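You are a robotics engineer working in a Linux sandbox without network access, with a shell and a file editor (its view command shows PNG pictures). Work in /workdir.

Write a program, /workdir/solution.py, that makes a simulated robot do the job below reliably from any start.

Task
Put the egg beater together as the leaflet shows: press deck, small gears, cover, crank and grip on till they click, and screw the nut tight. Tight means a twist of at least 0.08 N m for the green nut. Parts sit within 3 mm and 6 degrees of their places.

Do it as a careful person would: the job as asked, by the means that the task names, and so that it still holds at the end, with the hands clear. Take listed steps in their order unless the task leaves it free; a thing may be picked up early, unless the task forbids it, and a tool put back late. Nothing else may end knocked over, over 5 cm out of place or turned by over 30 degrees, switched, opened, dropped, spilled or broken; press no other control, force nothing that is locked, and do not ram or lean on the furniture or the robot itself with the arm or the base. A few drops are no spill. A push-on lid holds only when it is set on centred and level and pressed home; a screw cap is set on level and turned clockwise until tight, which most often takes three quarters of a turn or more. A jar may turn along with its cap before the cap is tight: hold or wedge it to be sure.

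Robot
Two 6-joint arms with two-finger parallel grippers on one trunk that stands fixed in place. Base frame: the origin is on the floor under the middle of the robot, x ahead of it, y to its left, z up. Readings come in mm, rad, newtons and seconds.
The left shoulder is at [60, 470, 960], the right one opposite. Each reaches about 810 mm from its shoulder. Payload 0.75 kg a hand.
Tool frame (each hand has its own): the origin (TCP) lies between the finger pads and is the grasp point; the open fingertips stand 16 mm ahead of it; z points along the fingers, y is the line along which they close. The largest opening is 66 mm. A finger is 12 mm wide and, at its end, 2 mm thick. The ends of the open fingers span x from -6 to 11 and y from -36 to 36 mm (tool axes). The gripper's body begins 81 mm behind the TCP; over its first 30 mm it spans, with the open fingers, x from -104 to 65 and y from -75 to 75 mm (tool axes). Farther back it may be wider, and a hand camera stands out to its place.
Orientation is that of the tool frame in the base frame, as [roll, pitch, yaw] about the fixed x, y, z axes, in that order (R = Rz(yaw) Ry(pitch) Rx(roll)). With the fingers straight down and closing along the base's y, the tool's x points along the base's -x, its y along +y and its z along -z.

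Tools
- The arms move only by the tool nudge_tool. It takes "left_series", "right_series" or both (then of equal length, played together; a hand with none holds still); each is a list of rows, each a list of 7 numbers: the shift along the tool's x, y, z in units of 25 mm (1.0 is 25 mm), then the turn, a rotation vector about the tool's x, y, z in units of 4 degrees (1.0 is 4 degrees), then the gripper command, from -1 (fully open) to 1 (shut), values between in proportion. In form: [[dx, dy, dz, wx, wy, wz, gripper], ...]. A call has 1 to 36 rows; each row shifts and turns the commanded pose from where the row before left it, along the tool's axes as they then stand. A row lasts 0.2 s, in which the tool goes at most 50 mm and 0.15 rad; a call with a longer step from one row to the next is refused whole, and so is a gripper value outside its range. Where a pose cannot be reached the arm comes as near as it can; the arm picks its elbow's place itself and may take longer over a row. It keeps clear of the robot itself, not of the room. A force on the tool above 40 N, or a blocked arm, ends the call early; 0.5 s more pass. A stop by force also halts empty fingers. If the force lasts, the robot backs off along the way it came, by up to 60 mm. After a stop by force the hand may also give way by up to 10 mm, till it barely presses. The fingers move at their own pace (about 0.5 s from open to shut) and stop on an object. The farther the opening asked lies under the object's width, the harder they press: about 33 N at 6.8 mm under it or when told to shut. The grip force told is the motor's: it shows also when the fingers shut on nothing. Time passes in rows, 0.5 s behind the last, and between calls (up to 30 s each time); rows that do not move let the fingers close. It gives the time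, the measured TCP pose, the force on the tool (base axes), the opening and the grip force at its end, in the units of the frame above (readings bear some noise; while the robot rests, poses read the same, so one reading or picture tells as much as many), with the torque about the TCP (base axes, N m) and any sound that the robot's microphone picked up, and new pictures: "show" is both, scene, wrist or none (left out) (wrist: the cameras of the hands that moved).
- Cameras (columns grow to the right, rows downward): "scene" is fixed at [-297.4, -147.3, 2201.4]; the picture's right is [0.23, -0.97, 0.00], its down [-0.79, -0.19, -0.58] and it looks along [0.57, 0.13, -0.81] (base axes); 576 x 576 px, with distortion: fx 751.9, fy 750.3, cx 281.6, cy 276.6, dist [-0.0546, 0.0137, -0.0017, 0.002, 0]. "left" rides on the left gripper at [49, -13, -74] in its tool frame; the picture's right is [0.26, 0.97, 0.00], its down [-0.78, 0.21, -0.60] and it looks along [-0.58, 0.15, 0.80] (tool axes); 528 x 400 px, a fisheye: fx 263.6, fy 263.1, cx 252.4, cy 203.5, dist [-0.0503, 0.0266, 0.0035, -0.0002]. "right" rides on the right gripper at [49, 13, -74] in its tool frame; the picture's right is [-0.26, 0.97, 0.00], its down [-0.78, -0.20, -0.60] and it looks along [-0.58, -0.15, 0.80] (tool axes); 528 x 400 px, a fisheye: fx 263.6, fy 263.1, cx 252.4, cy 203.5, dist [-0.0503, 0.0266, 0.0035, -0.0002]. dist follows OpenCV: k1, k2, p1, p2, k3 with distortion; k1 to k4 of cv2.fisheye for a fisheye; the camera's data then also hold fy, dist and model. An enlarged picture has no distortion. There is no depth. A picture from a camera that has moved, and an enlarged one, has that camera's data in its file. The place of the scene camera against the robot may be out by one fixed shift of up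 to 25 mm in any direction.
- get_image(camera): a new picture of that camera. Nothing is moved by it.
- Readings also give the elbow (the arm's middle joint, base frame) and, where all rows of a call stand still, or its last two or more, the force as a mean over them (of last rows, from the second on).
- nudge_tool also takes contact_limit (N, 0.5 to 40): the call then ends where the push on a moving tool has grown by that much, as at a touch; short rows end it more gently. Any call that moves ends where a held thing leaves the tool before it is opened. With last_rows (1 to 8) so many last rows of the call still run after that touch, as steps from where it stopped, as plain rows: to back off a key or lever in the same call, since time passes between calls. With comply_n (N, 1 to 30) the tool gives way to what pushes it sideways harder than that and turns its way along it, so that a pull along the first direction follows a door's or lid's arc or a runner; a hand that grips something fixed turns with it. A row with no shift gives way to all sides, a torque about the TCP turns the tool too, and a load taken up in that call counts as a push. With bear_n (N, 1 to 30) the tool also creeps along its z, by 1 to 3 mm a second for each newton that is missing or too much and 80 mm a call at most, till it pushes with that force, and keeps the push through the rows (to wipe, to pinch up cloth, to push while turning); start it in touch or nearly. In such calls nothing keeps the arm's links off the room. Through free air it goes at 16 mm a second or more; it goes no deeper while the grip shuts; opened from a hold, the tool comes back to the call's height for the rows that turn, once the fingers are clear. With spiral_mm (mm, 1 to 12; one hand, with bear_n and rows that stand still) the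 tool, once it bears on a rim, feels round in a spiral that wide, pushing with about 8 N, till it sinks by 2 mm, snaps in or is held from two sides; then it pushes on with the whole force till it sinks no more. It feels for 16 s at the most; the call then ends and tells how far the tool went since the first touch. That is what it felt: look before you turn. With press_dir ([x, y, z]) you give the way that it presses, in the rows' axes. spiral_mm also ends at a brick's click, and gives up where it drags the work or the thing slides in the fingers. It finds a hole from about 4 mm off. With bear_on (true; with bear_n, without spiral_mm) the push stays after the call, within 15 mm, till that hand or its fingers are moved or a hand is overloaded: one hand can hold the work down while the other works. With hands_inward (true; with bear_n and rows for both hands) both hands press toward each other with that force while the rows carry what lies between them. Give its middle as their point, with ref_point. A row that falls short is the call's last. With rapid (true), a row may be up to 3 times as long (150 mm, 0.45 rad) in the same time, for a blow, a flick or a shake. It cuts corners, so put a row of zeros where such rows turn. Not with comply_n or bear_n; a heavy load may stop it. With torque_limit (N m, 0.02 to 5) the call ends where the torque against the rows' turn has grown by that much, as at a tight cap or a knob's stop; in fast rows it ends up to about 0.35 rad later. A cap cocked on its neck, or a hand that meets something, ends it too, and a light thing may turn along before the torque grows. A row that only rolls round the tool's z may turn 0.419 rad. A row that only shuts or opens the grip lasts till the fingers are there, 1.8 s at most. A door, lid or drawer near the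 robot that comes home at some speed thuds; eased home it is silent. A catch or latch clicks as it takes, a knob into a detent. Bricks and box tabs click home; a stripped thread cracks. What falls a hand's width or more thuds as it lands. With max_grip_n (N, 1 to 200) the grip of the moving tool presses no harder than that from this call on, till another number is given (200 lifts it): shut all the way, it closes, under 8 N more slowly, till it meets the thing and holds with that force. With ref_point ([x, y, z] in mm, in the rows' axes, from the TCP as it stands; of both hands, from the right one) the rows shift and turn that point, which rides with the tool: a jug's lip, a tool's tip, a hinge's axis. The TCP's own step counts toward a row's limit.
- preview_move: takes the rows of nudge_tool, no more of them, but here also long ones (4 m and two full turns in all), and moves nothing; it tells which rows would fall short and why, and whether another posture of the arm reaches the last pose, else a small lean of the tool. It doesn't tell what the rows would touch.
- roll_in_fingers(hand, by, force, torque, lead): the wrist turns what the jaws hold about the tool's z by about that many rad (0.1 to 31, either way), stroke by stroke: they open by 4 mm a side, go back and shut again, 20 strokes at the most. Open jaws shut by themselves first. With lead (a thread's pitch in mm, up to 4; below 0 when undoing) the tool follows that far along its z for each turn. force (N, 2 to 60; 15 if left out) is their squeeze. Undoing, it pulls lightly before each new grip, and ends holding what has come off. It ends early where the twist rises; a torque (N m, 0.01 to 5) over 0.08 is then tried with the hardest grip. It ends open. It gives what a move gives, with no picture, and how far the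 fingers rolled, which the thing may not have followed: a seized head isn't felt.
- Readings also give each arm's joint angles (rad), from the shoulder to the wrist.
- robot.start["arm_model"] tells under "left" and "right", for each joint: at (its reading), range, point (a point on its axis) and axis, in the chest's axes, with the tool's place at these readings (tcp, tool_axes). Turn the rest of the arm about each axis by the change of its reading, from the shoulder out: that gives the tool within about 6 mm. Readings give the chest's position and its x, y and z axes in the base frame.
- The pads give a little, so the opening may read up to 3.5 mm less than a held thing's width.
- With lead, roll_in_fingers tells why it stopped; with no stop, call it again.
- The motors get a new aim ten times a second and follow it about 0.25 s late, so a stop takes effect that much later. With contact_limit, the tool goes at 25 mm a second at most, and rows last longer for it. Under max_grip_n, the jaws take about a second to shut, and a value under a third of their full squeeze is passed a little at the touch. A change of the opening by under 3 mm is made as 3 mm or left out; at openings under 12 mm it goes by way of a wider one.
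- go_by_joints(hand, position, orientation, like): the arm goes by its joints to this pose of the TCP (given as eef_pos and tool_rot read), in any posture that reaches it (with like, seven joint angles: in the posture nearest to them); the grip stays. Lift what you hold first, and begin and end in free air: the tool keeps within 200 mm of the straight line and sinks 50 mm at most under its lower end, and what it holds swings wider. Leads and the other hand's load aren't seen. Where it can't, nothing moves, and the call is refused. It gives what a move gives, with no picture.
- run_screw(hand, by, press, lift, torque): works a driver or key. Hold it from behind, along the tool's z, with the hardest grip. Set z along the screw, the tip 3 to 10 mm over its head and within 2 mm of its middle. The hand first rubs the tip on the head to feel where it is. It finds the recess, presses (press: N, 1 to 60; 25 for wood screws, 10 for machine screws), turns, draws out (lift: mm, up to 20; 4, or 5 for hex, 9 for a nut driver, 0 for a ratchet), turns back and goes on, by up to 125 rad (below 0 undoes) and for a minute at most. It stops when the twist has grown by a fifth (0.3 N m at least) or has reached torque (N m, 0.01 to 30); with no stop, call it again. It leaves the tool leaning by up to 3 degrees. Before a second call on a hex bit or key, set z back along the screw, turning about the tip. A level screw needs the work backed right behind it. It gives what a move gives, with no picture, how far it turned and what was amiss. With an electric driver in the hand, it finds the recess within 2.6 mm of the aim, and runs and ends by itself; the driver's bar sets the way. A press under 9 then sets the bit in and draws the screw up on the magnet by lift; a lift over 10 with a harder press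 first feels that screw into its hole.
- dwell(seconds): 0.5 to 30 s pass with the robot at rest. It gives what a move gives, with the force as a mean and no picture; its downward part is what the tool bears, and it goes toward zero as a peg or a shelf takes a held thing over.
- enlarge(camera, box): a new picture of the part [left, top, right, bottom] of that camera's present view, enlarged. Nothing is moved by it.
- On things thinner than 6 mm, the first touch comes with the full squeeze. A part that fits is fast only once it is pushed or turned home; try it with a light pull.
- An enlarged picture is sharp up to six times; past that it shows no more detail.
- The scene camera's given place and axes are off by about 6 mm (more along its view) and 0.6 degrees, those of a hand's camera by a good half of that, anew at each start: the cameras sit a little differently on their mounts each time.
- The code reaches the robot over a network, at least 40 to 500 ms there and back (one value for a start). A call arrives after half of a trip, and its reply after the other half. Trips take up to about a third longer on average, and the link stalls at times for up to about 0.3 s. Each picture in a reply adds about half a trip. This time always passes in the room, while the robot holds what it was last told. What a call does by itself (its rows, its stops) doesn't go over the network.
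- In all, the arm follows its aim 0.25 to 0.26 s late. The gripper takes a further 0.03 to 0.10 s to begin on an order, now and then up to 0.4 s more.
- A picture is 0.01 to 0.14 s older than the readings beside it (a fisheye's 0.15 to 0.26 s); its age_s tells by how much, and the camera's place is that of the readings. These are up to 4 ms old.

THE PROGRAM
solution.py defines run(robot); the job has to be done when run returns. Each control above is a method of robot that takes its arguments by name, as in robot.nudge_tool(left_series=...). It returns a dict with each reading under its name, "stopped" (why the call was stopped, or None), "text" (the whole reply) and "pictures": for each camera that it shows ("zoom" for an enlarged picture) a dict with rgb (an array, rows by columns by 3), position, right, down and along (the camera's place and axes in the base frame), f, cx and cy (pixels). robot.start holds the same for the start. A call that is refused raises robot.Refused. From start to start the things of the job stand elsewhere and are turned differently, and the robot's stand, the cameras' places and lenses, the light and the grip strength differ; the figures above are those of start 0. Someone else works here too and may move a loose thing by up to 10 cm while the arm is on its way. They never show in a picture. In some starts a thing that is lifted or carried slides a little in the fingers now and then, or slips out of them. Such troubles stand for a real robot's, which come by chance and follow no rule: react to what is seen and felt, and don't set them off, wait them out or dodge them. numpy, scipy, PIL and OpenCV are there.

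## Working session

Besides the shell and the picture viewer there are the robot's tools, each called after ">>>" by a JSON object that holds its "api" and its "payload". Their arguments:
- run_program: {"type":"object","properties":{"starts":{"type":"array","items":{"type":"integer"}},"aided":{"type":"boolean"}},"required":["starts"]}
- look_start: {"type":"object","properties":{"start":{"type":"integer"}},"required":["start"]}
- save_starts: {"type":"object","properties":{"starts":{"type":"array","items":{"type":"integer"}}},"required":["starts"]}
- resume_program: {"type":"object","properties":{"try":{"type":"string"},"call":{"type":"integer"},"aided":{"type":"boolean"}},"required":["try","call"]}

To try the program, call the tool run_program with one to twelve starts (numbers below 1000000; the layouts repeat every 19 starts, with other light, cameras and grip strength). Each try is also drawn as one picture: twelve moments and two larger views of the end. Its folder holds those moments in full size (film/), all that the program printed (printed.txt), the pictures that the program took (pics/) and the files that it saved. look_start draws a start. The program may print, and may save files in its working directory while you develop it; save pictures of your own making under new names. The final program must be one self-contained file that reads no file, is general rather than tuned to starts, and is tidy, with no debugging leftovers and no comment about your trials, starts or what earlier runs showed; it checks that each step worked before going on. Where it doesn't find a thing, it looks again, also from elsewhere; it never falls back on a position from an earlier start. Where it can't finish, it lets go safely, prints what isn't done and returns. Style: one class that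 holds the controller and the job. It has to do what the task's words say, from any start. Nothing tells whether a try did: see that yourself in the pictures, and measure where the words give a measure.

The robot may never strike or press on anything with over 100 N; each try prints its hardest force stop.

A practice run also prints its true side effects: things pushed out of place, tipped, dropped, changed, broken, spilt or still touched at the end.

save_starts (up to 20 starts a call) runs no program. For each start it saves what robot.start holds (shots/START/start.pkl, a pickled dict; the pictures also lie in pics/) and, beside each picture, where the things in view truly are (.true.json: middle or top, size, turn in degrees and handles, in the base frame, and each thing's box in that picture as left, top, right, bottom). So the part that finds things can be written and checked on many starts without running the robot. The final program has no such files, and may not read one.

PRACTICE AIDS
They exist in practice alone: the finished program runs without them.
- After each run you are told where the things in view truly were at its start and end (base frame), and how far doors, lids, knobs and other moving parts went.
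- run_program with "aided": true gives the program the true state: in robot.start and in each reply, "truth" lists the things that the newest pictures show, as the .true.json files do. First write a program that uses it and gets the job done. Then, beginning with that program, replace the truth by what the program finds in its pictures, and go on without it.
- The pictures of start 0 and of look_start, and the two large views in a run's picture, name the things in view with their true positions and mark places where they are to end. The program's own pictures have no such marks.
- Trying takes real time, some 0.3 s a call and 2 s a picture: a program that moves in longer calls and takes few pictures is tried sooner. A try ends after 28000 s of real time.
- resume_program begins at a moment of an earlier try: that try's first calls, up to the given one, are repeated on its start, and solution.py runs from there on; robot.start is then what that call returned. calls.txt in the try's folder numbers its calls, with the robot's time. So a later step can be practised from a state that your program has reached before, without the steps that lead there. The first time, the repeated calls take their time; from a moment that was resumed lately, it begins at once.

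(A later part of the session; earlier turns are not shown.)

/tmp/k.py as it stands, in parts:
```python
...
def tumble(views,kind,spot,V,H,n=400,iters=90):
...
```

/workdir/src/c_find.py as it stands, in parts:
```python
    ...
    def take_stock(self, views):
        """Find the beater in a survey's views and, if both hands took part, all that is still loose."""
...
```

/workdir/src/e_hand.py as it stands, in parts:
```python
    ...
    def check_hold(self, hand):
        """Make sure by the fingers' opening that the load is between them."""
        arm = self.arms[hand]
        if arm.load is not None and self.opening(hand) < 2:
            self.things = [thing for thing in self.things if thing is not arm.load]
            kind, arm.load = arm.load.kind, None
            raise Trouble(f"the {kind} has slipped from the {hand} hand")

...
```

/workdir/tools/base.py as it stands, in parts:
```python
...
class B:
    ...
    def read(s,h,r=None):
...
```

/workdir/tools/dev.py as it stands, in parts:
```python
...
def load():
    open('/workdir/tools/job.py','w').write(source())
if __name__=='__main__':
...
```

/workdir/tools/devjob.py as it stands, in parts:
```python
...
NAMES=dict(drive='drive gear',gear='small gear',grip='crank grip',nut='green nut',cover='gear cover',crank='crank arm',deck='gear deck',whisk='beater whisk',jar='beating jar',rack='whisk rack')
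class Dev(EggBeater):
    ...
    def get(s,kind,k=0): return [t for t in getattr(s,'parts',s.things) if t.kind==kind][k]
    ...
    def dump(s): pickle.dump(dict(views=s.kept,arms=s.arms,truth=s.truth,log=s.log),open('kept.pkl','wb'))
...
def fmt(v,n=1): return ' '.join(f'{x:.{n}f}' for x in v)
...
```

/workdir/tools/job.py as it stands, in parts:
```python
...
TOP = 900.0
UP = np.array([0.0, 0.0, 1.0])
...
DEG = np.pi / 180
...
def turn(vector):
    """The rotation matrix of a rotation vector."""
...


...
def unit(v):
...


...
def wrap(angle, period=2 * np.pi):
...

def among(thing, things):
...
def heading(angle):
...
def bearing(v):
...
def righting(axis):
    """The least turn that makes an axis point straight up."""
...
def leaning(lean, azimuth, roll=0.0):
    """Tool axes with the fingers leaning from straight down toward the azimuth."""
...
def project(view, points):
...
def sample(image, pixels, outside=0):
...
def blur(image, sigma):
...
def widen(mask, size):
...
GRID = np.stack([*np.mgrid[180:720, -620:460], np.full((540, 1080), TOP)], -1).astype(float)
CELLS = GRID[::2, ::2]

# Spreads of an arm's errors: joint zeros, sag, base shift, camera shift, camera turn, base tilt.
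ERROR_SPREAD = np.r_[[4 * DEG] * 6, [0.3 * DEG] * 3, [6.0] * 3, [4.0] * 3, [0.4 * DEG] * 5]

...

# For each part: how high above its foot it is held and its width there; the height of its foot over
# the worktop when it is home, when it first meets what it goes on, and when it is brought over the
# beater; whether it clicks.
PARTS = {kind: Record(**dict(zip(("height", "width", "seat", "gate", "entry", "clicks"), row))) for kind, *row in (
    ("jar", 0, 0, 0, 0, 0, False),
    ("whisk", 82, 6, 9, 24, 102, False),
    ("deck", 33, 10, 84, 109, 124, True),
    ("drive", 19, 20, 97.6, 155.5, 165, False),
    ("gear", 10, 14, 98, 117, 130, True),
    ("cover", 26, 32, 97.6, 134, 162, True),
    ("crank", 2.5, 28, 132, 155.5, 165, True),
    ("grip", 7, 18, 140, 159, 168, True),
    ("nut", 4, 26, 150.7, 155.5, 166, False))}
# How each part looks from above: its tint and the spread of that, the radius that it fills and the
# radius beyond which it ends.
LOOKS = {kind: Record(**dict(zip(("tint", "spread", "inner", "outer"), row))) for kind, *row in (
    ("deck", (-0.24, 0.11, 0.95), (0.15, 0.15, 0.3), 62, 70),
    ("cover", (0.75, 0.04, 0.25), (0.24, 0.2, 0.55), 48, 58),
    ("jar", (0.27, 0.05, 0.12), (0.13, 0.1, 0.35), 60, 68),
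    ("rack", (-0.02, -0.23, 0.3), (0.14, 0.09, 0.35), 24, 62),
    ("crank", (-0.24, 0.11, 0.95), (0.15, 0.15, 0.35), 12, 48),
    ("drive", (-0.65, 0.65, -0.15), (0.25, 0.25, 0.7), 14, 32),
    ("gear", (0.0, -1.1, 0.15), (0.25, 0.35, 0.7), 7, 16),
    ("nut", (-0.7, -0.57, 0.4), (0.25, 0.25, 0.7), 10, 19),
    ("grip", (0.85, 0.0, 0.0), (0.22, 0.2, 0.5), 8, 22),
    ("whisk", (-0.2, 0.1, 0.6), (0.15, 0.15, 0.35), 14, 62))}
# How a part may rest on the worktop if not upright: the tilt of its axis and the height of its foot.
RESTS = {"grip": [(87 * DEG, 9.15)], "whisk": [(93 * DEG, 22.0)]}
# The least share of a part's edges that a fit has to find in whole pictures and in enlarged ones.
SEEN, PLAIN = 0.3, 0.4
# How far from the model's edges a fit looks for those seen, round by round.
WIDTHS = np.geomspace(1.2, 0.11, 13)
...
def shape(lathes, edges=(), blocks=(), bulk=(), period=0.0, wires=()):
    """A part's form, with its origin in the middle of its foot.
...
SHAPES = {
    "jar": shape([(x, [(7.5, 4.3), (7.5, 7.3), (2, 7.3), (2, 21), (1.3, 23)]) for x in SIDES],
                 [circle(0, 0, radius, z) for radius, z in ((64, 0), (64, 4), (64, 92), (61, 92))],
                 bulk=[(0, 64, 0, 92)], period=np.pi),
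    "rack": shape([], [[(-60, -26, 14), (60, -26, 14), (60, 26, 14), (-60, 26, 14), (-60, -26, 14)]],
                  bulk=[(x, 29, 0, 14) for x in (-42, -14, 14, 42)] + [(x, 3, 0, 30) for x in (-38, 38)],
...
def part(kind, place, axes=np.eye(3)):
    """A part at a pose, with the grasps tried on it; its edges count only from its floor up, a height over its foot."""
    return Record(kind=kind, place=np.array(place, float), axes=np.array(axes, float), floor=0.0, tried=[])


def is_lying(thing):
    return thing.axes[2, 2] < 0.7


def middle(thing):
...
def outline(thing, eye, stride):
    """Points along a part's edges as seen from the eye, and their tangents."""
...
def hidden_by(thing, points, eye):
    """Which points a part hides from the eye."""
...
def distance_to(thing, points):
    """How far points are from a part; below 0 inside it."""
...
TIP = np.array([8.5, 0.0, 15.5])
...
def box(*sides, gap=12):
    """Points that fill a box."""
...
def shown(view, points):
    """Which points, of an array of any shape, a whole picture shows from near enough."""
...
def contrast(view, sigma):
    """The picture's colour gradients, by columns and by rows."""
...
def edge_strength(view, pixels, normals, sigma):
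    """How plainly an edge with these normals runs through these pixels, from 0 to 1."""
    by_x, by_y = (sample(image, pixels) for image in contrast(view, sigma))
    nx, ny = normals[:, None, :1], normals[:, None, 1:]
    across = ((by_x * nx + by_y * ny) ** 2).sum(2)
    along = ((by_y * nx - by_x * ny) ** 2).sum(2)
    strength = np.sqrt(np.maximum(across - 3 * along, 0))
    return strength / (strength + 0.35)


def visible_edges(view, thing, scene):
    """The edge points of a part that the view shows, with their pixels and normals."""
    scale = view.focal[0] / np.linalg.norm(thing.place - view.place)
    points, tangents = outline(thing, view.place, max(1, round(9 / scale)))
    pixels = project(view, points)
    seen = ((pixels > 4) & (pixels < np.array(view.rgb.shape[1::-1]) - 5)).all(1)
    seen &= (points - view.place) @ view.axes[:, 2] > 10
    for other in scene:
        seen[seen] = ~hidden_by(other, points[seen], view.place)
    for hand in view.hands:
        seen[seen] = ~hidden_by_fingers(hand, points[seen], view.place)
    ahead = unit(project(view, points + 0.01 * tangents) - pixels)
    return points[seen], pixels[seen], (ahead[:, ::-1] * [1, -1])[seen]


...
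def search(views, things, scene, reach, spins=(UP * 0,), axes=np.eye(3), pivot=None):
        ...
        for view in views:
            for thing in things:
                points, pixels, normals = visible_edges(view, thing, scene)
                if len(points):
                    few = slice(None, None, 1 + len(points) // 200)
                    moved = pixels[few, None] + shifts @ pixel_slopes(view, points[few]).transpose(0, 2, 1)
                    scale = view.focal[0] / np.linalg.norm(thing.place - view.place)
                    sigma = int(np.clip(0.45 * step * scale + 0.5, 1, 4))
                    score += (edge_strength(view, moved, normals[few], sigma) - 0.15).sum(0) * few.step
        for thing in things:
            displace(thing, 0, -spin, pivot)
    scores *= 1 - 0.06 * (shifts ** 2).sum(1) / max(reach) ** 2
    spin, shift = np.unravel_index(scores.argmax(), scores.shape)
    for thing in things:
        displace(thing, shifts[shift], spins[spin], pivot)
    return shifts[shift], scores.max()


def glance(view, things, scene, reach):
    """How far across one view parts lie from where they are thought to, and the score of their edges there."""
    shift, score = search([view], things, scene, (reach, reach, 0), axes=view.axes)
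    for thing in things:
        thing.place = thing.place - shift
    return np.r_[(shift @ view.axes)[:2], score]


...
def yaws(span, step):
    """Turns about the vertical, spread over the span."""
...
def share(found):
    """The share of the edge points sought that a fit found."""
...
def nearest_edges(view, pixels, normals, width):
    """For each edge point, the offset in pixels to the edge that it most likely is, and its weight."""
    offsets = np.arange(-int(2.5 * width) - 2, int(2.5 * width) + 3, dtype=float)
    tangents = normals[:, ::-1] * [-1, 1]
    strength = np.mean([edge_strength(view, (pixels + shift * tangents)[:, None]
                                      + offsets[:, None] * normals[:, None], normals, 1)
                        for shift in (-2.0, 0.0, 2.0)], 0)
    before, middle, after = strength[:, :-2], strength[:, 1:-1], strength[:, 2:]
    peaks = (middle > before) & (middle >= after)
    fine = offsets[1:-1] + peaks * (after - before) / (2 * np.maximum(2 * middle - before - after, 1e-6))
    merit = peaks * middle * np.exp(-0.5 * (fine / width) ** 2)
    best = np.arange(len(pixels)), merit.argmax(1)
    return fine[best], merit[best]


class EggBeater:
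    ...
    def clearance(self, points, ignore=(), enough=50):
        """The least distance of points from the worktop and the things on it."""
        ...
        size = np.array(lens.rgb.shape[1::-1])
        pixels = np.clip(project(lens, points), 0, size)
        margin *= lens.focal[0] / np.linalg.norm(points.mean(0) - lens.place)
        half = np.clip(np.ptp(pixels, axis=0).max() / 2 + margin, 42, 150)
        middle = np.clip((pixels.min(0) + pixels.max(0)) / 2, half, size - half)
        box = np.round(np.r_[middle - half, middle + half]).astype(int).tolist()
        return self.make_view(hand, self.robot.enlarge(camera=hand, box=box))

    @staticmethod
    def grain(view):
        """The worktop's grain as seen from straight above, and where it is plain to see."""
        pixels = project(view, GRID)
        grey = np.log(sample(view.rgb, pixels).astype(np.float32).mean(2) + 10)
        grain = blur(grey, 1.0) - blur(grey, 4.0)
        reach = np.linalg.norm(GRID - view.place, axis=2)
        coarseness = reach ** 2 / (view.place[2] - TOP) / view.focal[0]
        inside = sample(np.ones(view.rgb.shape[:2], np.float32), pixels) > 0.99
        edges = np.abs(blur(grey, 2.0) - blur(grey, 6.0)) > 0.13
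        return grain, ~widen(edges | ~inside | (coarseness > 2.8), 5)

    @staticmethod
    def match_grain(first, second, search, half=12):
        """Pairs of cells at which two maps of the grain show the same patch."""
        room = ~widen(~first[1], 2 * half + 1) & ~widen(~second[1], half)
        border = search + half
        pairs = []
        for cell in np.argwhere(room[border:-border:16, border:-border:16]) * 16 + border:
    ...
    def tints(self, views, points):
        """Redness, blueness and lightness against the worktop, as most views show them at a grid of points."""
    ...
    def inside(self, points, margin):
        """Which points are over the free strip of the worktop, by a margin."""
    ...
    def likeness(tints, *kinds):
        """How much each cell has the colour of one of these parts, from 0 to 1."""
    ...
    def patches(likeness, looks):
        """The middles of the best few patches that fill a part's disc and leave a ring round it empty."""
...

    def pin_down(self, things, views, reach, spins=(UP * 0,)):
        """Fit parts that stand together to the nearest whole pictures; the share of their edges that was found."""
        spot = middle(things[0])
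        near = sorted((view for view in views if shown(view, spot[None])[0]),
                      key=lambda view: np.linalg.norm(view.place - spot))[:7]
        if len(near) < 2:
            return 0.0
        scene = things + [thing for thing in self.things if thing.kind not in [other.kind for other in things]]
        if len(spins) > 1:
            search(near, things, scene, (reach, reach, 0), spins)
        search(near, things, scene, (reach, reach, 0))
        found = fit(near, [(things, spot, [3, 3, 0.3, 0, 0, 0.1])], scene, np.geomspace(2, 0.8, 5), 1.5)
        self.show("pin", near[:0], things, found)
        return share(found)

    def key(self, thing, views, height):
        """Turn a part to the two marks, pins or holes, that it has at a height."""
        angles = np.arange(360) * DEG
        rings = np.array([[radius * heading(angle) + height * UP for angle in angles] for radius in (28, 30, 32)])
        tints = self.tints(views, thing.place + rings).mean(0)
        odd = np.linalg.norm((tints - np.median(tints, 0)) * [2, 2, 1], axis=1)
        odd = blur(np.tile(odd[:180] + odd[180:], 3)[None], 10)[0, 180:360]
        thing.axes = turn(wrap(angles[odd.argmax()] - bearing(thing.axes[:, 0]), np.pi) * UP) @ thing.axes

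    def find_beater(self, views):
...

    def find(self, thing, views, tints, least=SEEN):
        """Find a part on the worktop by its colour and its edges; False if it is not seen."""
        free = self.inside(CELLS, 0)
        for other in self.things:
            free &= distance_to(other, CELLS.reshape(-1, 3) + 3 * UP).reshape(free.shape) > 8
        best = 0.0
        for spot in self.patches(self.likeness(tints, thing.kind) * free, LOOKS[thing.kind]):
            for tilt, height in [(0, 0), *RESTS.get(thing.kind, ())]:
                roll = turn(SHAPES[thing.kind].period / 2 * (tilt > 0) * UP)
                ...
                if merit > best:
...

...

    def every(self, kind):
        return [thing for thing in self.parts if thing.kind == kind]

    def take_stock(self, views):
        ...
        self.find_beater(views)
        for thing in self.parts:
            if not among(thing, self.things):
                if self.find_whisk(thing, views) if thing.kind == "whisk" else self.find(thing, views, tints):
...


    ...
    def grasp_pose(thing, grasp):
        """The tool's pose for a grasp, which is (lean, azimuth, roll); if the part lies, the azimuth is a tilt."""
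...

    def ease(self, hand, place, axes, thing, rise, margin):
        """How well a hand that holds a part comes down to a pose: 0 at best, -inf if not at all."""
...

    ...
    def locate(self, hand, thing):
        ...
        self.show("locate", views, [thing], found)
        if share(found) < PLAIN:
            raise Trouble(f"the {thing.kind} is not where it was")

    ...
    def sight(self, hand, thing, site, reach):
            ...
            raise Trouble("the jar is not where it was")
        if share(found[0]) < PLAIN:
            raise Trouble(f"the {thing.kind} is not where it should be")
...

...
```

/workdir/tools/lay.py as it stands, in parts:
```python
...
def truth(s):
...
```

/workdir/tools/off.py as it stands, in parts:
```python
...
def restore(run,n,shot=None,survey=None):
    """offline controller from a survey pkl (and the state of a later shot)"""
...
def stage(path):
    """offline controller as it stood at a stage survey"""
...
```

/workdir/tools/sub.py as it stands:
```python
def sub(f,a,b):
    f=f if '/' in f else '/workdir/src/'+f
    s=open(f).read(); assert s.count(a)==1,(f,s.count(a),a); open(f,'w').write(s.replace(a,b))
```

```bash
cd /workdir; cp -r src /tmp/src_v2; cat > /tmp/edit1.py <<'E'
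import sys; sys.path.insert(0,'/workdir/tools')
from sub import sub
sub('a_head.py','''CELLS = GRID[::2, ::2]
''','''CELLS = GRID[::2, ::2]
# The heights over the worktop at which a fallen part is looked for.
LEVELS = np.arange(4, 120, 6)
''')
sub('a_head.py','''# How each part looks from above: its tint and the spread of that, the radius that it fills and the
# radius beyond which it ends.
LOOKS = {kind: Record(**dict(zip(("tint", "spread", "inner", "outer"), row))) for kind, *row in (
    ("deck", (-0.24, 0.11, 0.95), (0.15, 0.15, 0.3), 62, 70),
    ("cover", (0.75, 0.04, 0.25), (0.24, 0.2, 0.55), 48, 58),
    ("jar", (0.27, 0.05, 0.12), (0.13, 0.1, 0.35), 60, 68),
    ("rack", (-0.02, -0.23, 0.3), (0.14, 0.09, 0.35), 24, 62),
    ("crank", (-0.24, 0.11, 0.95), (0.15, 0.15, 0.35), 12, 48),
    ("drive", (-0.65, 0.65, -0.15), (0.25, 0.25, 0.7), 14, 32),
    ("gear", (0.0, -1.1, 0.15), (0.25, 0.35, 0.7), 7, 16),
    ("nut", (-0.7, -0.57, 0.4), (0.25, 0.25, 0.7), 10, 19),
    ("grip", (0.85, 0.0, 0.0), (0.22, 0.2, 0.5), 8, 22),
    ("whisk", (-0.2, 0.1, 0.6), (0.15, 0.15, 0.35), 14, 62))}
# How a part may rest on the worktop if not upright: the tilt of its axis and the height of its foot.
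RESTS = {"grip": [(87 * DEG, 9.15)], "whisk": [(93 * DEG, 22.0)]}
# The least share of a part's edges that a fit has to find in whole pictures and in enlarged ones.
SEEN, PLAIN = 0.3, 0.4
''','''# How each part looks: its tint and the spread of that; from above, the radius that it fills and the
# radius beyond which it ends; the least share of its edges that a fit to enlarged pictures has to find.
LOOKS = {kind: Record(**dict(zip(("tint", "spread", "inner", "outer", "plain"), row))) for kind, *row in (
    ("deck", (-0.24, 0.11, 0.95), (0.15, 0.15, 0.3), 62, 70, 0.4),
    ("cover", (0.75, 0.04, 0.25), (0.24, 0.2, 0.55), 48, 58, 0.4),
    ("jar", (0.27, 0.05, 0.12), (0.13, 0.1, 0.35), 60, 68, 0.3),
    ("rack", (-0.02, -0.23, 0.3), (0.14, 0.09, 0.35), 24, 62, 0.3),
    ("crank", (-0.24, 0.11, 0.95), (0.15, 0.15, 0.35), 12, 48, 0.4),
    ("drive", (-0.65, 0.65, -0.15), (0.25, 0.25, 0.7), 14, 32, 0.4),
    ("gear", (0.0, -1.1, 0.15), (0.25, 0.35, 0.7), 7, 16, 0.4),
    ("nut", (-0.7, -0.57, 0.4), (0.25, 0.25, 0.7), 10, 19, 0.3),
    ("grip", (0.85, 0.0, 0.0), (0.22, 0.2, 0.5), 8, 22, 0.35),
    ("whisk", (-0.2, 0.1, 0.6), (0.15, 0.15, 0.35), 14, 62, 0.4))}
# How a part may rest on the worktop if not upright: the tilt of its axis and the height of its foot.
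RESTS = {"grip": [(87 * DEG, 9.15)]}
# The shares of a part's edges that a fit to whole pictures has to find, and that leave no doubt.
SEEN, SURE = 0.3, 0.55
''')
sub('a_shapes.py','''    by_x, by_y = (sample(image, pixels) for image in contrast(view, sigma))
    nx, ny = normals[:, None, :1], normals[:, None, 1:]
''','''    by_x, by_y = (sample(image, pixels) for image in contrast(view, sigma))
    nx, ny = normals[..., :1], normals[..., 1:]
''')
sub('a_shapes.py','edge_strength(view, moved, normals[few], sigma)','edge_strength(view, moved, normals[few, None], sigma)')
sub('a_shapes.py','+ offsets[:, None] * normals[:, None], normals, 1)','+ offsets[:, None] * normals[:, None], normals[:, None], 1)')
sub('a_shapes.py','''def visible_edges(view, thing, scene):
    """The edge points of a part that the view shows, with their pixels and normals."""
    scale = view.focal[0] / np.linalg.norm(thing.place - view.place)
    points, tangents = outline(thing, view.place, max(1, round(9 / scale)))
    pixels = project(view, points)
''','''def project_edges(view, points, tangents):
    """The pixels of edge points, and the edges' normals there."""
    pixels = project(view, points)
    return pixels, unit(project(view, points + 0.01 * tangents) - pixels)[..., ::-1] * [1, -1]


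def visible_edges(view, thing, scene):
    """The edge points of a part that the view shows, with their pixels and normals."""
    scale = view.focal[0] / np.linalg.norm(thing.place - view.place)
    points, tangents = outline(thing, view.place, max(1, round(9 / scale)))
    pixels, normals = project_edges(view, points, tangents)
''')
sub('a_shapes.py','''    ahead = unit(project(view, points + 0.01 * tangents) - pixels)
    return points[seen], pixels[seen], (ahead[:, ::-1] * [1, -1])[seen]
''','''    return points[seen], pixels[seen], normals[seen]
''')
sub('a_shapes.py','''def glance(view, things, scene, reach):''','''def tumble(views, kind, spot, strays, count=900):
    """The likeliest few poses of a part that lies any way up near a spot.

    Random poses are jostled, ever more gently, toward where the views show edges and the part's colour.
    """
    random, centre = np.random.default_rng(0), SHAPES[kind].middle
    edges = np.concatenate([outline(part(kind, -centre), 400 * heading(angle), 1) for angle in (0, 1.6)], 1)
    edges = edges[:, random.choice(edges.shape[1], 100, replace=False)]
    size = np.linalg.norm(edges[0], axis=1).max()

    def merit(spots, turns, sigma):
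        points, tangents = edges[:, None] @ turns.inv().as_matrix()
        points += spots[:, None]
        cells = np.round((points - CELLS[0, 0] - LEVELS[0] * UP) / [2, 2, 6]).astype(int)
        colour = strays[tuple(np.clip(cells, 0, np.array(strays.shape) - 1).T)].T
        plain = np.mean([edge_strength(view, *project_edges(view, points, tangents), sigma) for view in views], 0)
        return np.where(points[..., 2] > TOP - 2, plain + 0.3 * colour, -0.3).mean(1)

    spots, turns = np.tile(spot, (count, 1)), Rotation.from_quat(random.normal(size=(count, 4)))
    for sigma, spread in ((3, 0.22), (3, 0.11), (2, 0.07), (2, 0.045), (1, 0.03), (1, 0.02)):
        best = merit(spots, turns, sigma)
        for _ in range(20):
            shifts, spins = spread * random.normal(size=(2, *spots.shape))
            tried = spots + size / 2 * shifts, Rotation.from_rotvec(spins) * turns
            merits = merit(*tried, sigma)
            better = merits > best
            best[better], spots[better], turns[better] = merits[better], tried[0][better], tried[1][better]
        order = np.argsort(-best)[:len(best) * 3 // 5]
        spots, turns = spots[order], turns[order]
    guesses = []
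    for spot, axes in zip(spots, turns.as_matrix()):
        guess = part(kind, spot - axes @ centre, axes)
        if all(np.abs(np.r_[middle(other) - spot, size * (other.axes - axes)[:, 2]]).max() > 8 for other in guesses):
            guesses.append(guess)
    return guesses[:5]


def glance(view, things, scene, reach):''')
sub('c_find.py','''    def pin_down(self, things, views, reach, spins=(UP * 0,)):
        """Fit parts that stand together to the nearest whole pictures; the share of their edges that was found."""
        spot = middle(things[0])
        near = sorted((view for view in views if shown(view, spot[None])[0]),
                      key=lambda view: np.linalg.norm(view.place - spot))[:7]
''','''    @staticmethod
    def nearest(views, spot):
        """The views that show a spot best."""
        return sorted((view for view in views if shown(view, spot[None])[0]),
                      key=lambda view: np.linalg.norm(view.place - spot))[:7]

    def pin_down(self, things, views, reach, spins=(UP * 0,), free=(3, 3, 0.3, 0, 0, 0.1)):
        """Fit parts that stand together to the nearest whole pictures; the share of their edges that was found."""
        spot = middle(things[0])
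        near = self.nearest(views, spot)
''')
sub('c_find.py','[(things, spot, [3, 3, 0.3, 0, 0, 0.1])]','[(things, spot, free)]')
sub('c_find.py','''        tints = self.tints(views, thing.place + rings).mean(0)
''','''        tints = self.tints(views, thing.place + rings @ thing.axes.T).mean(0)
''')
sub('c_find.py','''        thing.axes = turn(wrap(angles[odd.argmax()] - bearing(thing.axes[:, 0]), np.pi) * UP) @ thing.axes
''','''        thing.axes = thing.axes @ turn(wrap(angles[odd.argmax()], np.pi) * UP)
''')
s=open('/workdir/src/c_find.py').read()
a=s.index('    def find(self, thing'); b=s.index('    def every(self')
s=s[:a]+'''    def find(self, thing, views, tints):
        """Find a part at rest on the worktop by its colour and its edges; the share of these that was found."""
        free = self.inside(CELLS, 0)
        for other in self.things:
            free &= distance_to(other, CELLS.reshape(-1, 3) + 3 * UP).reshape(free.shape) > 8
        best = 0.0
        for spot in self.patches(self.likeness(tints, thing.kind) * free, LOOKS[thing.kind]):
            for tilt, height in [(0, 0), *RESTS.get(thing.kind, ())]:
                guess = part(thing.kind, spot + height * UP, turn([0, tilt, 0]))
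                guess.place[:2] += (spot - middle(guess))[:2]
                span = 2 * np.pi if tilt else {"crank": 2 * np.pi, "rack": np.pi}.get(thing.kind, 0)
                merit = self.pin_down([guess], views, 10, yaws(span, 0.15))
                if merit > best:
                    best, thing.place, thing.axes = merit, guess.place, guess.axes
            if best > SURE:
                break
        return best

    def find_whisk(self, whisk, views):
        """Find a whisk on a pin of the rack; the share of its edges that was found."""
        for rack in self.every("rack"):
            for x in (-38, 38):
                whisk.place, whisk.axes = rack.place + rack.axes @ [x, 0, 14], rack.axes
                if all(np.linalg.norm(other.place - whisk.place) > 20 for other in self.things):
                    merit = self.pin_down([whisk], views, 4, yaws(np.pi / 3, 0.1))
                    if merit > 0.4:
                        return merit
        return 0.0

    def strays(self, sought, views):
        """For each cell and level, the share of the views that show a part's colour there before bare worktop."""
        sums = np.zeros((len(LEVELS), *CELLS.shape[:2], 2), np.float32)
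        for view in views:
            bare = shown(view, CELLS) & self.inside(CELLS, 5)
            for thing in self.things:
                bare[bare] = ~hidden_by(thing, CELLS[bare], view.place)
            bare = ~widen(~bare, 5)
            like = cv2.dilate(self.likeness(self.tints([view], CELLS), sought.kind), np.ones((4, 4)))
            maps, foot = np.dstack([like * bare, bare]).astype(np.float32), (view.place - CELLS[0, 0])[1::-1] / 2
            for total, part_way in zip(sums, LEVELS / (view.place[2] - TOP)):
                total += cv2.warpAffine(maps, np.c_[(1 - part_way) * np.eye(2), part_way * foot], maps.shape[1::-1])
        return (sums[..., 0] / (sums[..., 1] + 1)).transpose(1, 2, 0)

    def hunt(self, thing, views, best):
        """Look for a part that lies any way up and suits the views better than this share; the best share."""
        strays, size = self.strays(thing, views), LOOKS[thing.kind].outer
        weights = np.clip(4 * strays - 1.4, 0, 1)
        crowd = blur(weights.sum(2), size / 4)
        for _ in range(3):
            near = np.linalg.norm(CELLS - CELLS[np.unravel_index(crowd.argmax(), crowd.shape)], axis=2) < 1.2 * size
            crowd[near] = 0
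            if best > 0.65 or not weights[near].any():
                break
            spot = (weights[near].sum(1) @ CELLS[near] + weights[near].sum(0) @ LEVELS * UP) / weights[near].sum()
            for guess in tumble(self.nearest(views, spot), thing.kind, spot, strays):
                rolls = yaws(SHAPES[thing.kind].period, 0.1)[:, 2:] * guess.axes[:, 2]
                merit = [self.pin_down([guess], views, 2, rolls, [3] * 3 + [0.1] * 3) for _ in range(3)][-1]
                if merit > best and self.clearance(middle(guess)[None]) > 0:
                    best, thing.place, thing.axes = merit, guess.place, guess.axes
        return best

'''+s[b:]
a=s.index('        for thing in self.parts:\n            if not among(thing, self.things)')
s=s[:a]+'''        doubts = []
        for thing in self.parts:
            if not among(thing, self.things):
                merit = self.find_whisk(thing, views) if thing.kind == "whisk" else self.find(thing, views, tints)
                doubts += [(thing, merit)] * int(merit < SEEN or thing.fallen)
                self.things += [thing] * int(merit >= SEEN)
        for thing, merit in doubts:
            self.things = [other for other in self.things if other is not thing]
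            if self.hunt(thing, views, max(merit + 0.07, 0.47)) > 0.47 or merit >= SEEN:
                self.things.append(thing)
        for deck in self.every("deck"):
            if not among(deck, self.built):
                self.key(deck, views, 13)

'''
open('/workdir/src/c_find.py','w').write(s)
sub('a_shapes.py','''    """A part at a pose, with the grasps tried on it; its edges count only from its floor up, a height over its foot."""
    return Record(kind=kind, place=np.array(place, float), axes=np.array(axes, float), floor=0.0, tried=[])''','''    """A part at a pose, with the grasps tried on it; its edges count only from its floor up, a height over its foot."""
    return Record(kind=kind, place=np.array(place, float), axes=np.array(axes, float), floor=0.0, tried=[],
                  fallen=False)''')
sub('e_hand.py','share(found) < PLAIN','share(found) < LOOKS[thing.kind].plain')
sub('e_hand.py','share(found[0]) < PLAIN','share(found[0]) < LOOKS[thing.kind].plain')
E
python3 /tmp/edit1.py && python3 tools/dev.py; ls runs/025_start*/survey*.pkl | tr '\n' ' '; cat tools/dropjob.py; python3 - <<'E'
import pickle,glob,sys
sys.path.insert(0,'/workdir/tools')
import job
for f in sorted(glob.glob('/workdir/runs/025_start*/survey*.pkl')):
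    k=pickle.load(open(f,'rb')); print(f[-28:],[(n,t['tilt']) for n,T in k['truth'].items() for t in T if t.get('tilt',0)>8 and n!='leaflet'])
E
```

```text
runs/025_start1/survey219.pkl runs/025_start1/survey51.pkl runs/025_start12/survey217.pkl runs/025_start12/survey51.pkl runs/025_start16/survey208.pkl runs/025_start16/survey51.pkl runs/025_start18/survey213.pkl runs/025_start18/survey51.pkl runs/025_start4/survey207.pkl runs/025_start4/survey51.pkl runs/025_start7/survey221.pkl runs/025_start7/survey51.pkl """dev experiment: let parts go in mid-carry to see how they land"""
from devjob import *
class Dropper(Dev):
    rng=np.random.default_rng(); todo=[]
    def follow(s,hand,path,rest=0):
        a=s.arms[hand]
        if a.load is not None and among(a.load,s.todo) and len(path)>5 and getattr(s,'travelling',0):
            s.todo=[t for t in s.todo if t is not a.load]
            cmds=s.lead(hand,path); k=int(s.rng.integers(1,max(2,int(len(cmds)*s.late))))
            rows=s.rows(hand,cmds[:k]); a.grip=float(1-(s.opening(hand)+5)/33); rows+=s.rows(hand,(cmds[k:]+cmds[-1:]*3)[:3])
            p=s.true_forward(hand,path[min(k+1,len(path)-1)]); print('LETGO',a.load.kind,'row',k,'of',len(cmds),'at',fmt(p[0]+p[1]@a.hold[0],0))
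            for i in range(0,len(rows),36): s.take(s.robot.nudge_tool(**{hand+'_series':rows[i:i+36]}))
            s.set_grip(hand,0); s.check_hold(hand); raise Trouble('still held')
        super().follow(hand,path,rest)
    def travel(s,*a,**k):
        s.travelling=1
        try: super().travel(*a,**k)
        finally: s.travelling=0
    late=0.9
    def trace_trouble(s): print('TROUBLE at call',s.calls,'clock',s.reading['clock'])
def tell(j,kind):
    for t in j.truth[NAMES[kind]]: print('   LANDED',kind,{k:v for k,v in t.items() if k in('centre','foot_top_z','yaw','tilt','on')})
def drop_all(robot):
    out=sys.stdout; sys.stdout=open('log.txt','w',buffering=1); j=Dropper(robot)
    try:
        j.get_ready(); jar=j.every('jar')[0]
        order=[t for t in j.parts if t.kind in('drive','gear','nut','crank','grip','cover')]; j.rng.shuffle(order)
        for t in order:
            j.todo=[t]
            try:
                for _ in range(2):
                    way=j.plan(t,lambda t:j.seats(t,(jar,0))); j.arms[way.hand].goal=way.goal
                    if j.take_up(way.hand,t,way.grasp): break
                spec=PARTS[t.kind]; j.travel(way.hand,*j.carry_pose(way.hand,way.goal.place+way.goal.rise*UP+20*UP*(way.goal.rise==0),way.goal.axes))
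            except Trouble as e: print(e)
            for h in HANDS:
                if j.arms[h].load is not None: j.put_away(h)
            j.park(way.hand); j.robot.get_image(camera='scene'); tell(j,t.kind)
        j.take_stock(j.survey(0)); j.robot.get_image(camera='scene'); _s=j.trace_survey
        print('FOUND',[(t.kind,fmt(t.place,0),round(np.arccos(t.axes[2,2])/DEG)) for t in j.things])
    except Exception: traceback.print_exc(file=sys.stdout)
    finally: j.dump(); sys.stdout.flush(); sys.stdout=out
uns/025_start1/survey219.pkl [('crank grip', 85)]
runs/025_start1/survey51.pkl [('crank grip', 85)]
ns/025_start12/survey217.pkl [('crank grip', 85), ('green nut', 90), ('small gear', 103)]
uns/025_start12/survey51.pkl [('crank grip', 85)]
ns/025_start16/survey208.pkl [('green nut', 90), ('gear cover', 180), ('crank arm', 90), ('crank grip', 87)]
uns/025_start16/survey51.pkl [('crank grip', 85)]
ns/025_start18/survey213.pkl [('crank grip', 180), ('green nut', 180), ('crank arm', 90), ('gear cover', 180), ('drive gear', 108)]
uns/025_start18/survey51.pkl [('crank grip', 87)]
uns/025_start4/survey207.pkl [('small gear', 106), ('small gear', 103), ('drive gear', 107), ('crank grip', 87)]
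runs/025_start4/survey51.pkl [('crank grip', 87)]
uns/025_start7/survey221.pkl [('green nut', 180), ('crank grip', 87)]
runs/025_start7/survey51.pkl [('crank grip', 85)]
```

```bash
cd /workdir; cat > /tmp/edit2.py <<'E'
import sys; sys.path.insert(0,'/workdir/tools')
from sub import sub
sub('c_find.py','''    def hunt(self, thing, views, best):
        """Look for a part that lies any way up and suits the views better than this share; the best share."""
        strays, size = self.strays(thing, views), LOOKS[thing.kind].outer
''','''    def hunt(self, thing, views, least):
        """Find a part that lies any way up, by more than this share of its edges; False if it is not seen."""
        strays, size, best = self.strays(thing, views), LOOKS[thing.kind].outer, least
''')
sub('c_find.py','if best > 0.65 or not weights','if best > max(least, 0.65) or not weights')
sub('c_find.py','''                    best, thing.place, thing.axes = merit, guess.place, guess.axes
        return best

    def every''','''                    best, thing.place, thing.axes = merit, guess.place, guess.axes
        return best > least

    def every''')
sub('c_find.py','max(merit + 0.07, 0.47)) > 0.47 or','max(merit + 0.07, 0.47)) or')
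sub('e_hand.py','''            kind, arm.load = arm.load.kind, None
''','''            kind, arm.load.fallen, arm.load = arm.load.kind, True, None
''')
E
python3 /tmp/edit2.py; python3 tools/dev.py; cat > tools/huntbench.py <<'E'
import sys; sys.path.insert(0,'/workdir/tools')
from off import *
def report(j,kinds):
    for t in j.parts:
        if t.kind in kinds and not among(t,j.built):
            if not among(t,j.things): print('   ',t.kind,'NOT SEEN',[(T['centre'],T['tilt']) for T in j.truth[NAMES[t.kind]]]); continue
            T=min(j.truth[NAMES[t.kind]],key=lambda T:np.linalg.norm(middle(t)-T['centre'])); tilt=np.arccos(np.clip(t.axes[2,2],-1,1))/DEG
            print('   ',t.kind,'off',fmt(middle(t)-T['centre'],0),'tilt %.0f true %d'%(tilt,T['tilt']),'BAD' if abs(tilt-T['tilt'])>8 else '',getattr(t,'note',''))
class J(EggBeater):
    def hunt(s,t,v,least):
        s.best=0; t0=time.time(); r=super().hunt(t,v,least); t.note='least %.2f best %.2f %s %.0fs'%(least,s.best,r,time.time()-t0); return r
    def pin_down(s,*a):
        m=super().pin_down(*a); s.best=max(getattr(s,'best',0),m); return m
if sys.argv[1]=='big':
    for n,k,i in [(0,'whisk',0),(7,'whisk',0),(10,'whisk',1),(12,'whisk',0),(15,'whisk',0),(17,'whisk',0),(6,'deck',-1),(17,'deck',-1)]:
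        f=sorted(glob.glob(f'/workdir/runs/029_start{n}/stage*'))[i]; j=stage(f); j.__class__=J
        for t in j.parts: t.fallen=t.kind==k=='deck'
        j.take_stock(j.views); print(f[-24:]); report(j,[k]); pickle.dump(j,open(f'/tmp/hunt_{n}_{k}.pkl','wb'))
else:
    for n in (1,12,16,18,4,7):
        j=restore('025',n); j.__class__=J; f=glob.glob(f'/workdir/runs/025_start{n}/survey2*')[0]; k=pickle.load(open(f,'rb')); j.truth=k['truth']; j.views=k['views']
        kinds=('drive','gear','nut','crank','grip','cover')
        for t in j.parts: t.fallen=t.kind in kinds
        j.take_stock(j.views); print(f[-24:]); report(j,kinds); pickle.dump(j,open(f'/tmp/hunt_{n}_small.pkl','wb'))
E
export OMP_NUM_THREADS=1; (timeout 570 python3 tools/huntbench.py big > /tmp/big.txt 2>&1 & timeout 570 python3 tools/huntbench.py small > /tmp/small.txt 2>&1; wait); cat /tmp/big.txt /tmp/small.txt
```

```text
029_start0/stage0128.pkl
    whisk off 2 4 -0 tilt 0 true 0  
    whisk off 3 4 -1 tilt 87 true 88  least 0.47 best 0.72 True 26s
029_start7/stage0132.pkl
    whisk off 2 -1 -0 tilt 0 true 0  
    whisk off 3 -1 1 tilt 93 true 95  least 0.47 best 0.74 True 30s
29_start10/stage0235.pkl
    whisk off -6 1 -1 tilt 40 true 40  least 0.47 best 0.58 True 61s
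29_start12/stage0128.pkl
    whisk off 7 -3 -0 tilt 0 true 0  
    whisk off 6 -4 1 tilt 87 true 89  least 0.47 best 0.75 True 29s
29_start15/stage0130.pkl
    whisk off 7 -4 -0 tilt 0 true 0  
    whisk off 5 -8 1 tilt 2 true 0  least 0.47 best 0.65 True 65s
29_start17/stage0129.pkl
    whisk off 1 -1 -0 tilt 0 true 0  
    whisk off -0 -3 4 tilt 93 true 95  least 0.47 best 0.71 True 27s
029_start6/stage0425.pkl
    deck off 1 4 -0 tilt 138 true 138  least 0.47 best 0.61 True 118s
29_start17/stage0452.pkl
    deck off -1 -0 2 tilt 57 true 57  least 0.47 best 0.68 True 48s
```

```bash
cd /workdir; export OMP_NUM_THREADS=1; cp tools/job.py /tmp/job_snapshot.py; (timeout 2400 python3 -u tools/huntbench.py small > /tmp/small.txt 2>&1 &); sleep 5; cat > /tmp/edit3.py <<'E'
import sys; sys.path.insert(0,'/workdir/tools')
from sub import sub
sub('a_head.py','''# For each part: how high above its foot it is held and its width there; the height of its foot over
# the worktop when it is home, when it first meets what it goes on, and when it is brought over the
# beater; whether it clicks.
PARTS = {kind: Record(**dict(zip(("height", "width", "seat", "gate", "entry", "clicks"), row))) for kind, *row in (
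    ("jar", 0, 0, 0, 0, 0, False),
    ("whisk", 82, 6, 9, 24, 102, False),
    ("deck", 33, 10, 84, 109, 124, True),
    ("drive", 19, 20, 97.6, 155.5, 165, False),
    ("gear", 10, 14, 98, 117, 130, True),
    ("cover", 26, 32, 97.6, 134, 162, True),
    ("crank", 2.5, 28, 132, 155.5, 165, True),
    ("grip", 7, 18, 140, 159, 168, True),
    ("nut", 4, 26, 150.7, 155.5, 166, False))}
''','''# For each part: how far from its foot it is held, when it stands and when it lies, and its width there;
# the height of its foot over the worktop when it is home, when it first meets what it goes on, and when
# it is brought over the beater; whether it clicks.
PARTS = {kind: Record(**dict(zip(("height", "waist", "width", "seat", "gate", "entry", "clicks"), row)))
         for kind, *row in (
    ("jar", 0, 0, 0, 0, 0, 0, False),
    ("whisk", 82, 82, 6, 9, 24, 102, False),
    ("deck", 33, 42, 10, 84, 109, 124, True),
    ("drive", 19, 25, 20, 97.6, 155.5, 165, False),
    ("gear", 10, 17, 14, 98, 117, 130, True),
    ("cover", 26, 33, 32, 97.6, 134, 162, True),
    ("crank", 2.5, 8, 28, 132, 155.5, 165, True),
    ("grip", 7, 7, 18, 140, 159, 168, True),
    ("nut", 4, 9, 26, 150.7, 155.5, 166, False))}
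''')
sub('a_shapes.py','return thing.axes[2, 2] < 0.7','return thing.axes[2, 2] < 0.5')
s=open('/workdir/src/d_choose.py').read()
a=s.index('    @staticmethod\n    def grasp_pose'); b=s.index('    def ease(')
s=s[:a]+'''    def grasp_pose(self, thing, grasp):
        """The tool's pose for a grasp: a lean and an azimuth against the part's axis, and a roll."""
        lean, azimuth, roll = grasp
        spec, axis = PARTS[thing.kind], thing.axes[:, 2]
        if not is_lying(thing):
            tilt = righting(axis).T
            axes = tilt @ leaning(lean, azimuth)
            return thing.place + spec.height * axis + tilt @ heading(azimuth) - axes @ TIP, axes
        across = turn(azimuth * axis) @ unit(axis * axis[2] - UP)
        y, z = np.cross(across, axis), np.cos(lean) * across - np.sin(lean) * axis
        axes = np.c_[np.cross(y, z), y, z] @ turn([0, 0, roll])
        place = thing.place + spec.waist * axis + (9 - 6 * abs(np.sin(lean))) * across - axes @ (TIP - [6, 0, 0])
        tips = place + box((-3.5, 8.5), (-spec.width / 2 - 7, spec.width / 2 + 7), (15.5, 15.5), gap=99) @ axes.T
        return place - np.clip(3.3 - self.clearance(tips, [thing]), 0, 6) * across, axes

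    def grasps(self, hand, thing):
        """The ways in which a hand might take a part from above."""
        if thing.axes[2, 2] < -0.5:
            return []
        if is_lying(thing):
            return [(lean * DEG, tilt * DEG, roll) for lean in range(-50, 56, 5) for roll in (0, np.pi)
                    for tilt in ((0, -10, 10) if lean in (-15, 0, 15) else (0,))]
        azimuths = (round(self.azimuth(hand, thing.place) / (10 * DEG)) + np.arange(-8, 9)) * 10 * DEG
        azimuths = [azimuth for azimuth in azimuths if abs(heading(azimuth + np.pi / 2) @ thing.axes[:, 2]) < 0.3]
        if thing.kind == "crank":
            azimuths = [azimuth for azimuth in azimuths if abs(heading(azimuth) @ thing.axes[:, 1]) < 0.5]
        return [(lean * DEG, azimuth, 0) for lean in range(30, 66, 5) for azimuth in azimuths]

'''+s[b:]
open('/workdir/src/d_choose.py','w').write(s)
E
python3 /tmp/edit3.py; grep -n "grasp_pose\|is_lying\|\.height" src/*.py
```

```text
src/a_shapes.py:98:def is_lying(thing):
src/d_choose.py:4:    def grasp_pose(self, thing, grasp):
src/d_choose.py:8:        if not is_lying(thing):
src/d_choose.py:11:            return thing.place + spec.height * axis + tilt @ heading(azimuth) - axes @ TIP, axes
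src/d_choose.py:23:        if is_lying(thing):
src/d_choose.py:52:                place, axes = self.grasp_pose(thing, grasp)
src/d_choose.py:55:                tilted = is_lying(thing) and grasp[1] != 0
src/d_choose.py:60:                place, axes = self.grasp_pose(thing, grasp)
src/d_choose.py:84:        grid = grid[self.inside(grid, 45)] + (thing.place[2] - TOP) * is_lying(thing) * UP
src/d_choose.py:96:        keyed = is_lying(thing) or thing.kind in ("deck", "crank")
src/e_hand.py:9:        if is_lying(thing):
src/e_hand.py:13:        tilt = (0.04 if is_lying(thing) else 0.01) * (thing.kind == "whisk")
src/e_hand.py:22:        place, planned = self.grasp_pose(thing, grasp)
src/e_hand.py:27:        place, axes = self.grasp_pose(thing, grasp)
src/e_hand.py:37:        arm.hold[0][1] -= (arm.hold[0] + spec.height * arm.hold[1][:, 2])[1]
src/e_nut.py:13:                    clear = self.ease(hand, *self.grasp_pose(seated, grasp), nut, 14, 16) > -np.inf
src/e_nut.py:62:        self.settle(hand, *self.grasp_pose(nut, grasp), 0.6)
src/e_nut.py:78:        place, axes = self.grasp_pose(nut, grasps[len(grasps) // 2])
src/e_nut.py:85:            self.move(hand, *[self.grasp_pose(nut, grasp) for grasp in grasps[at::-1]], step=60, rest=1)
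```

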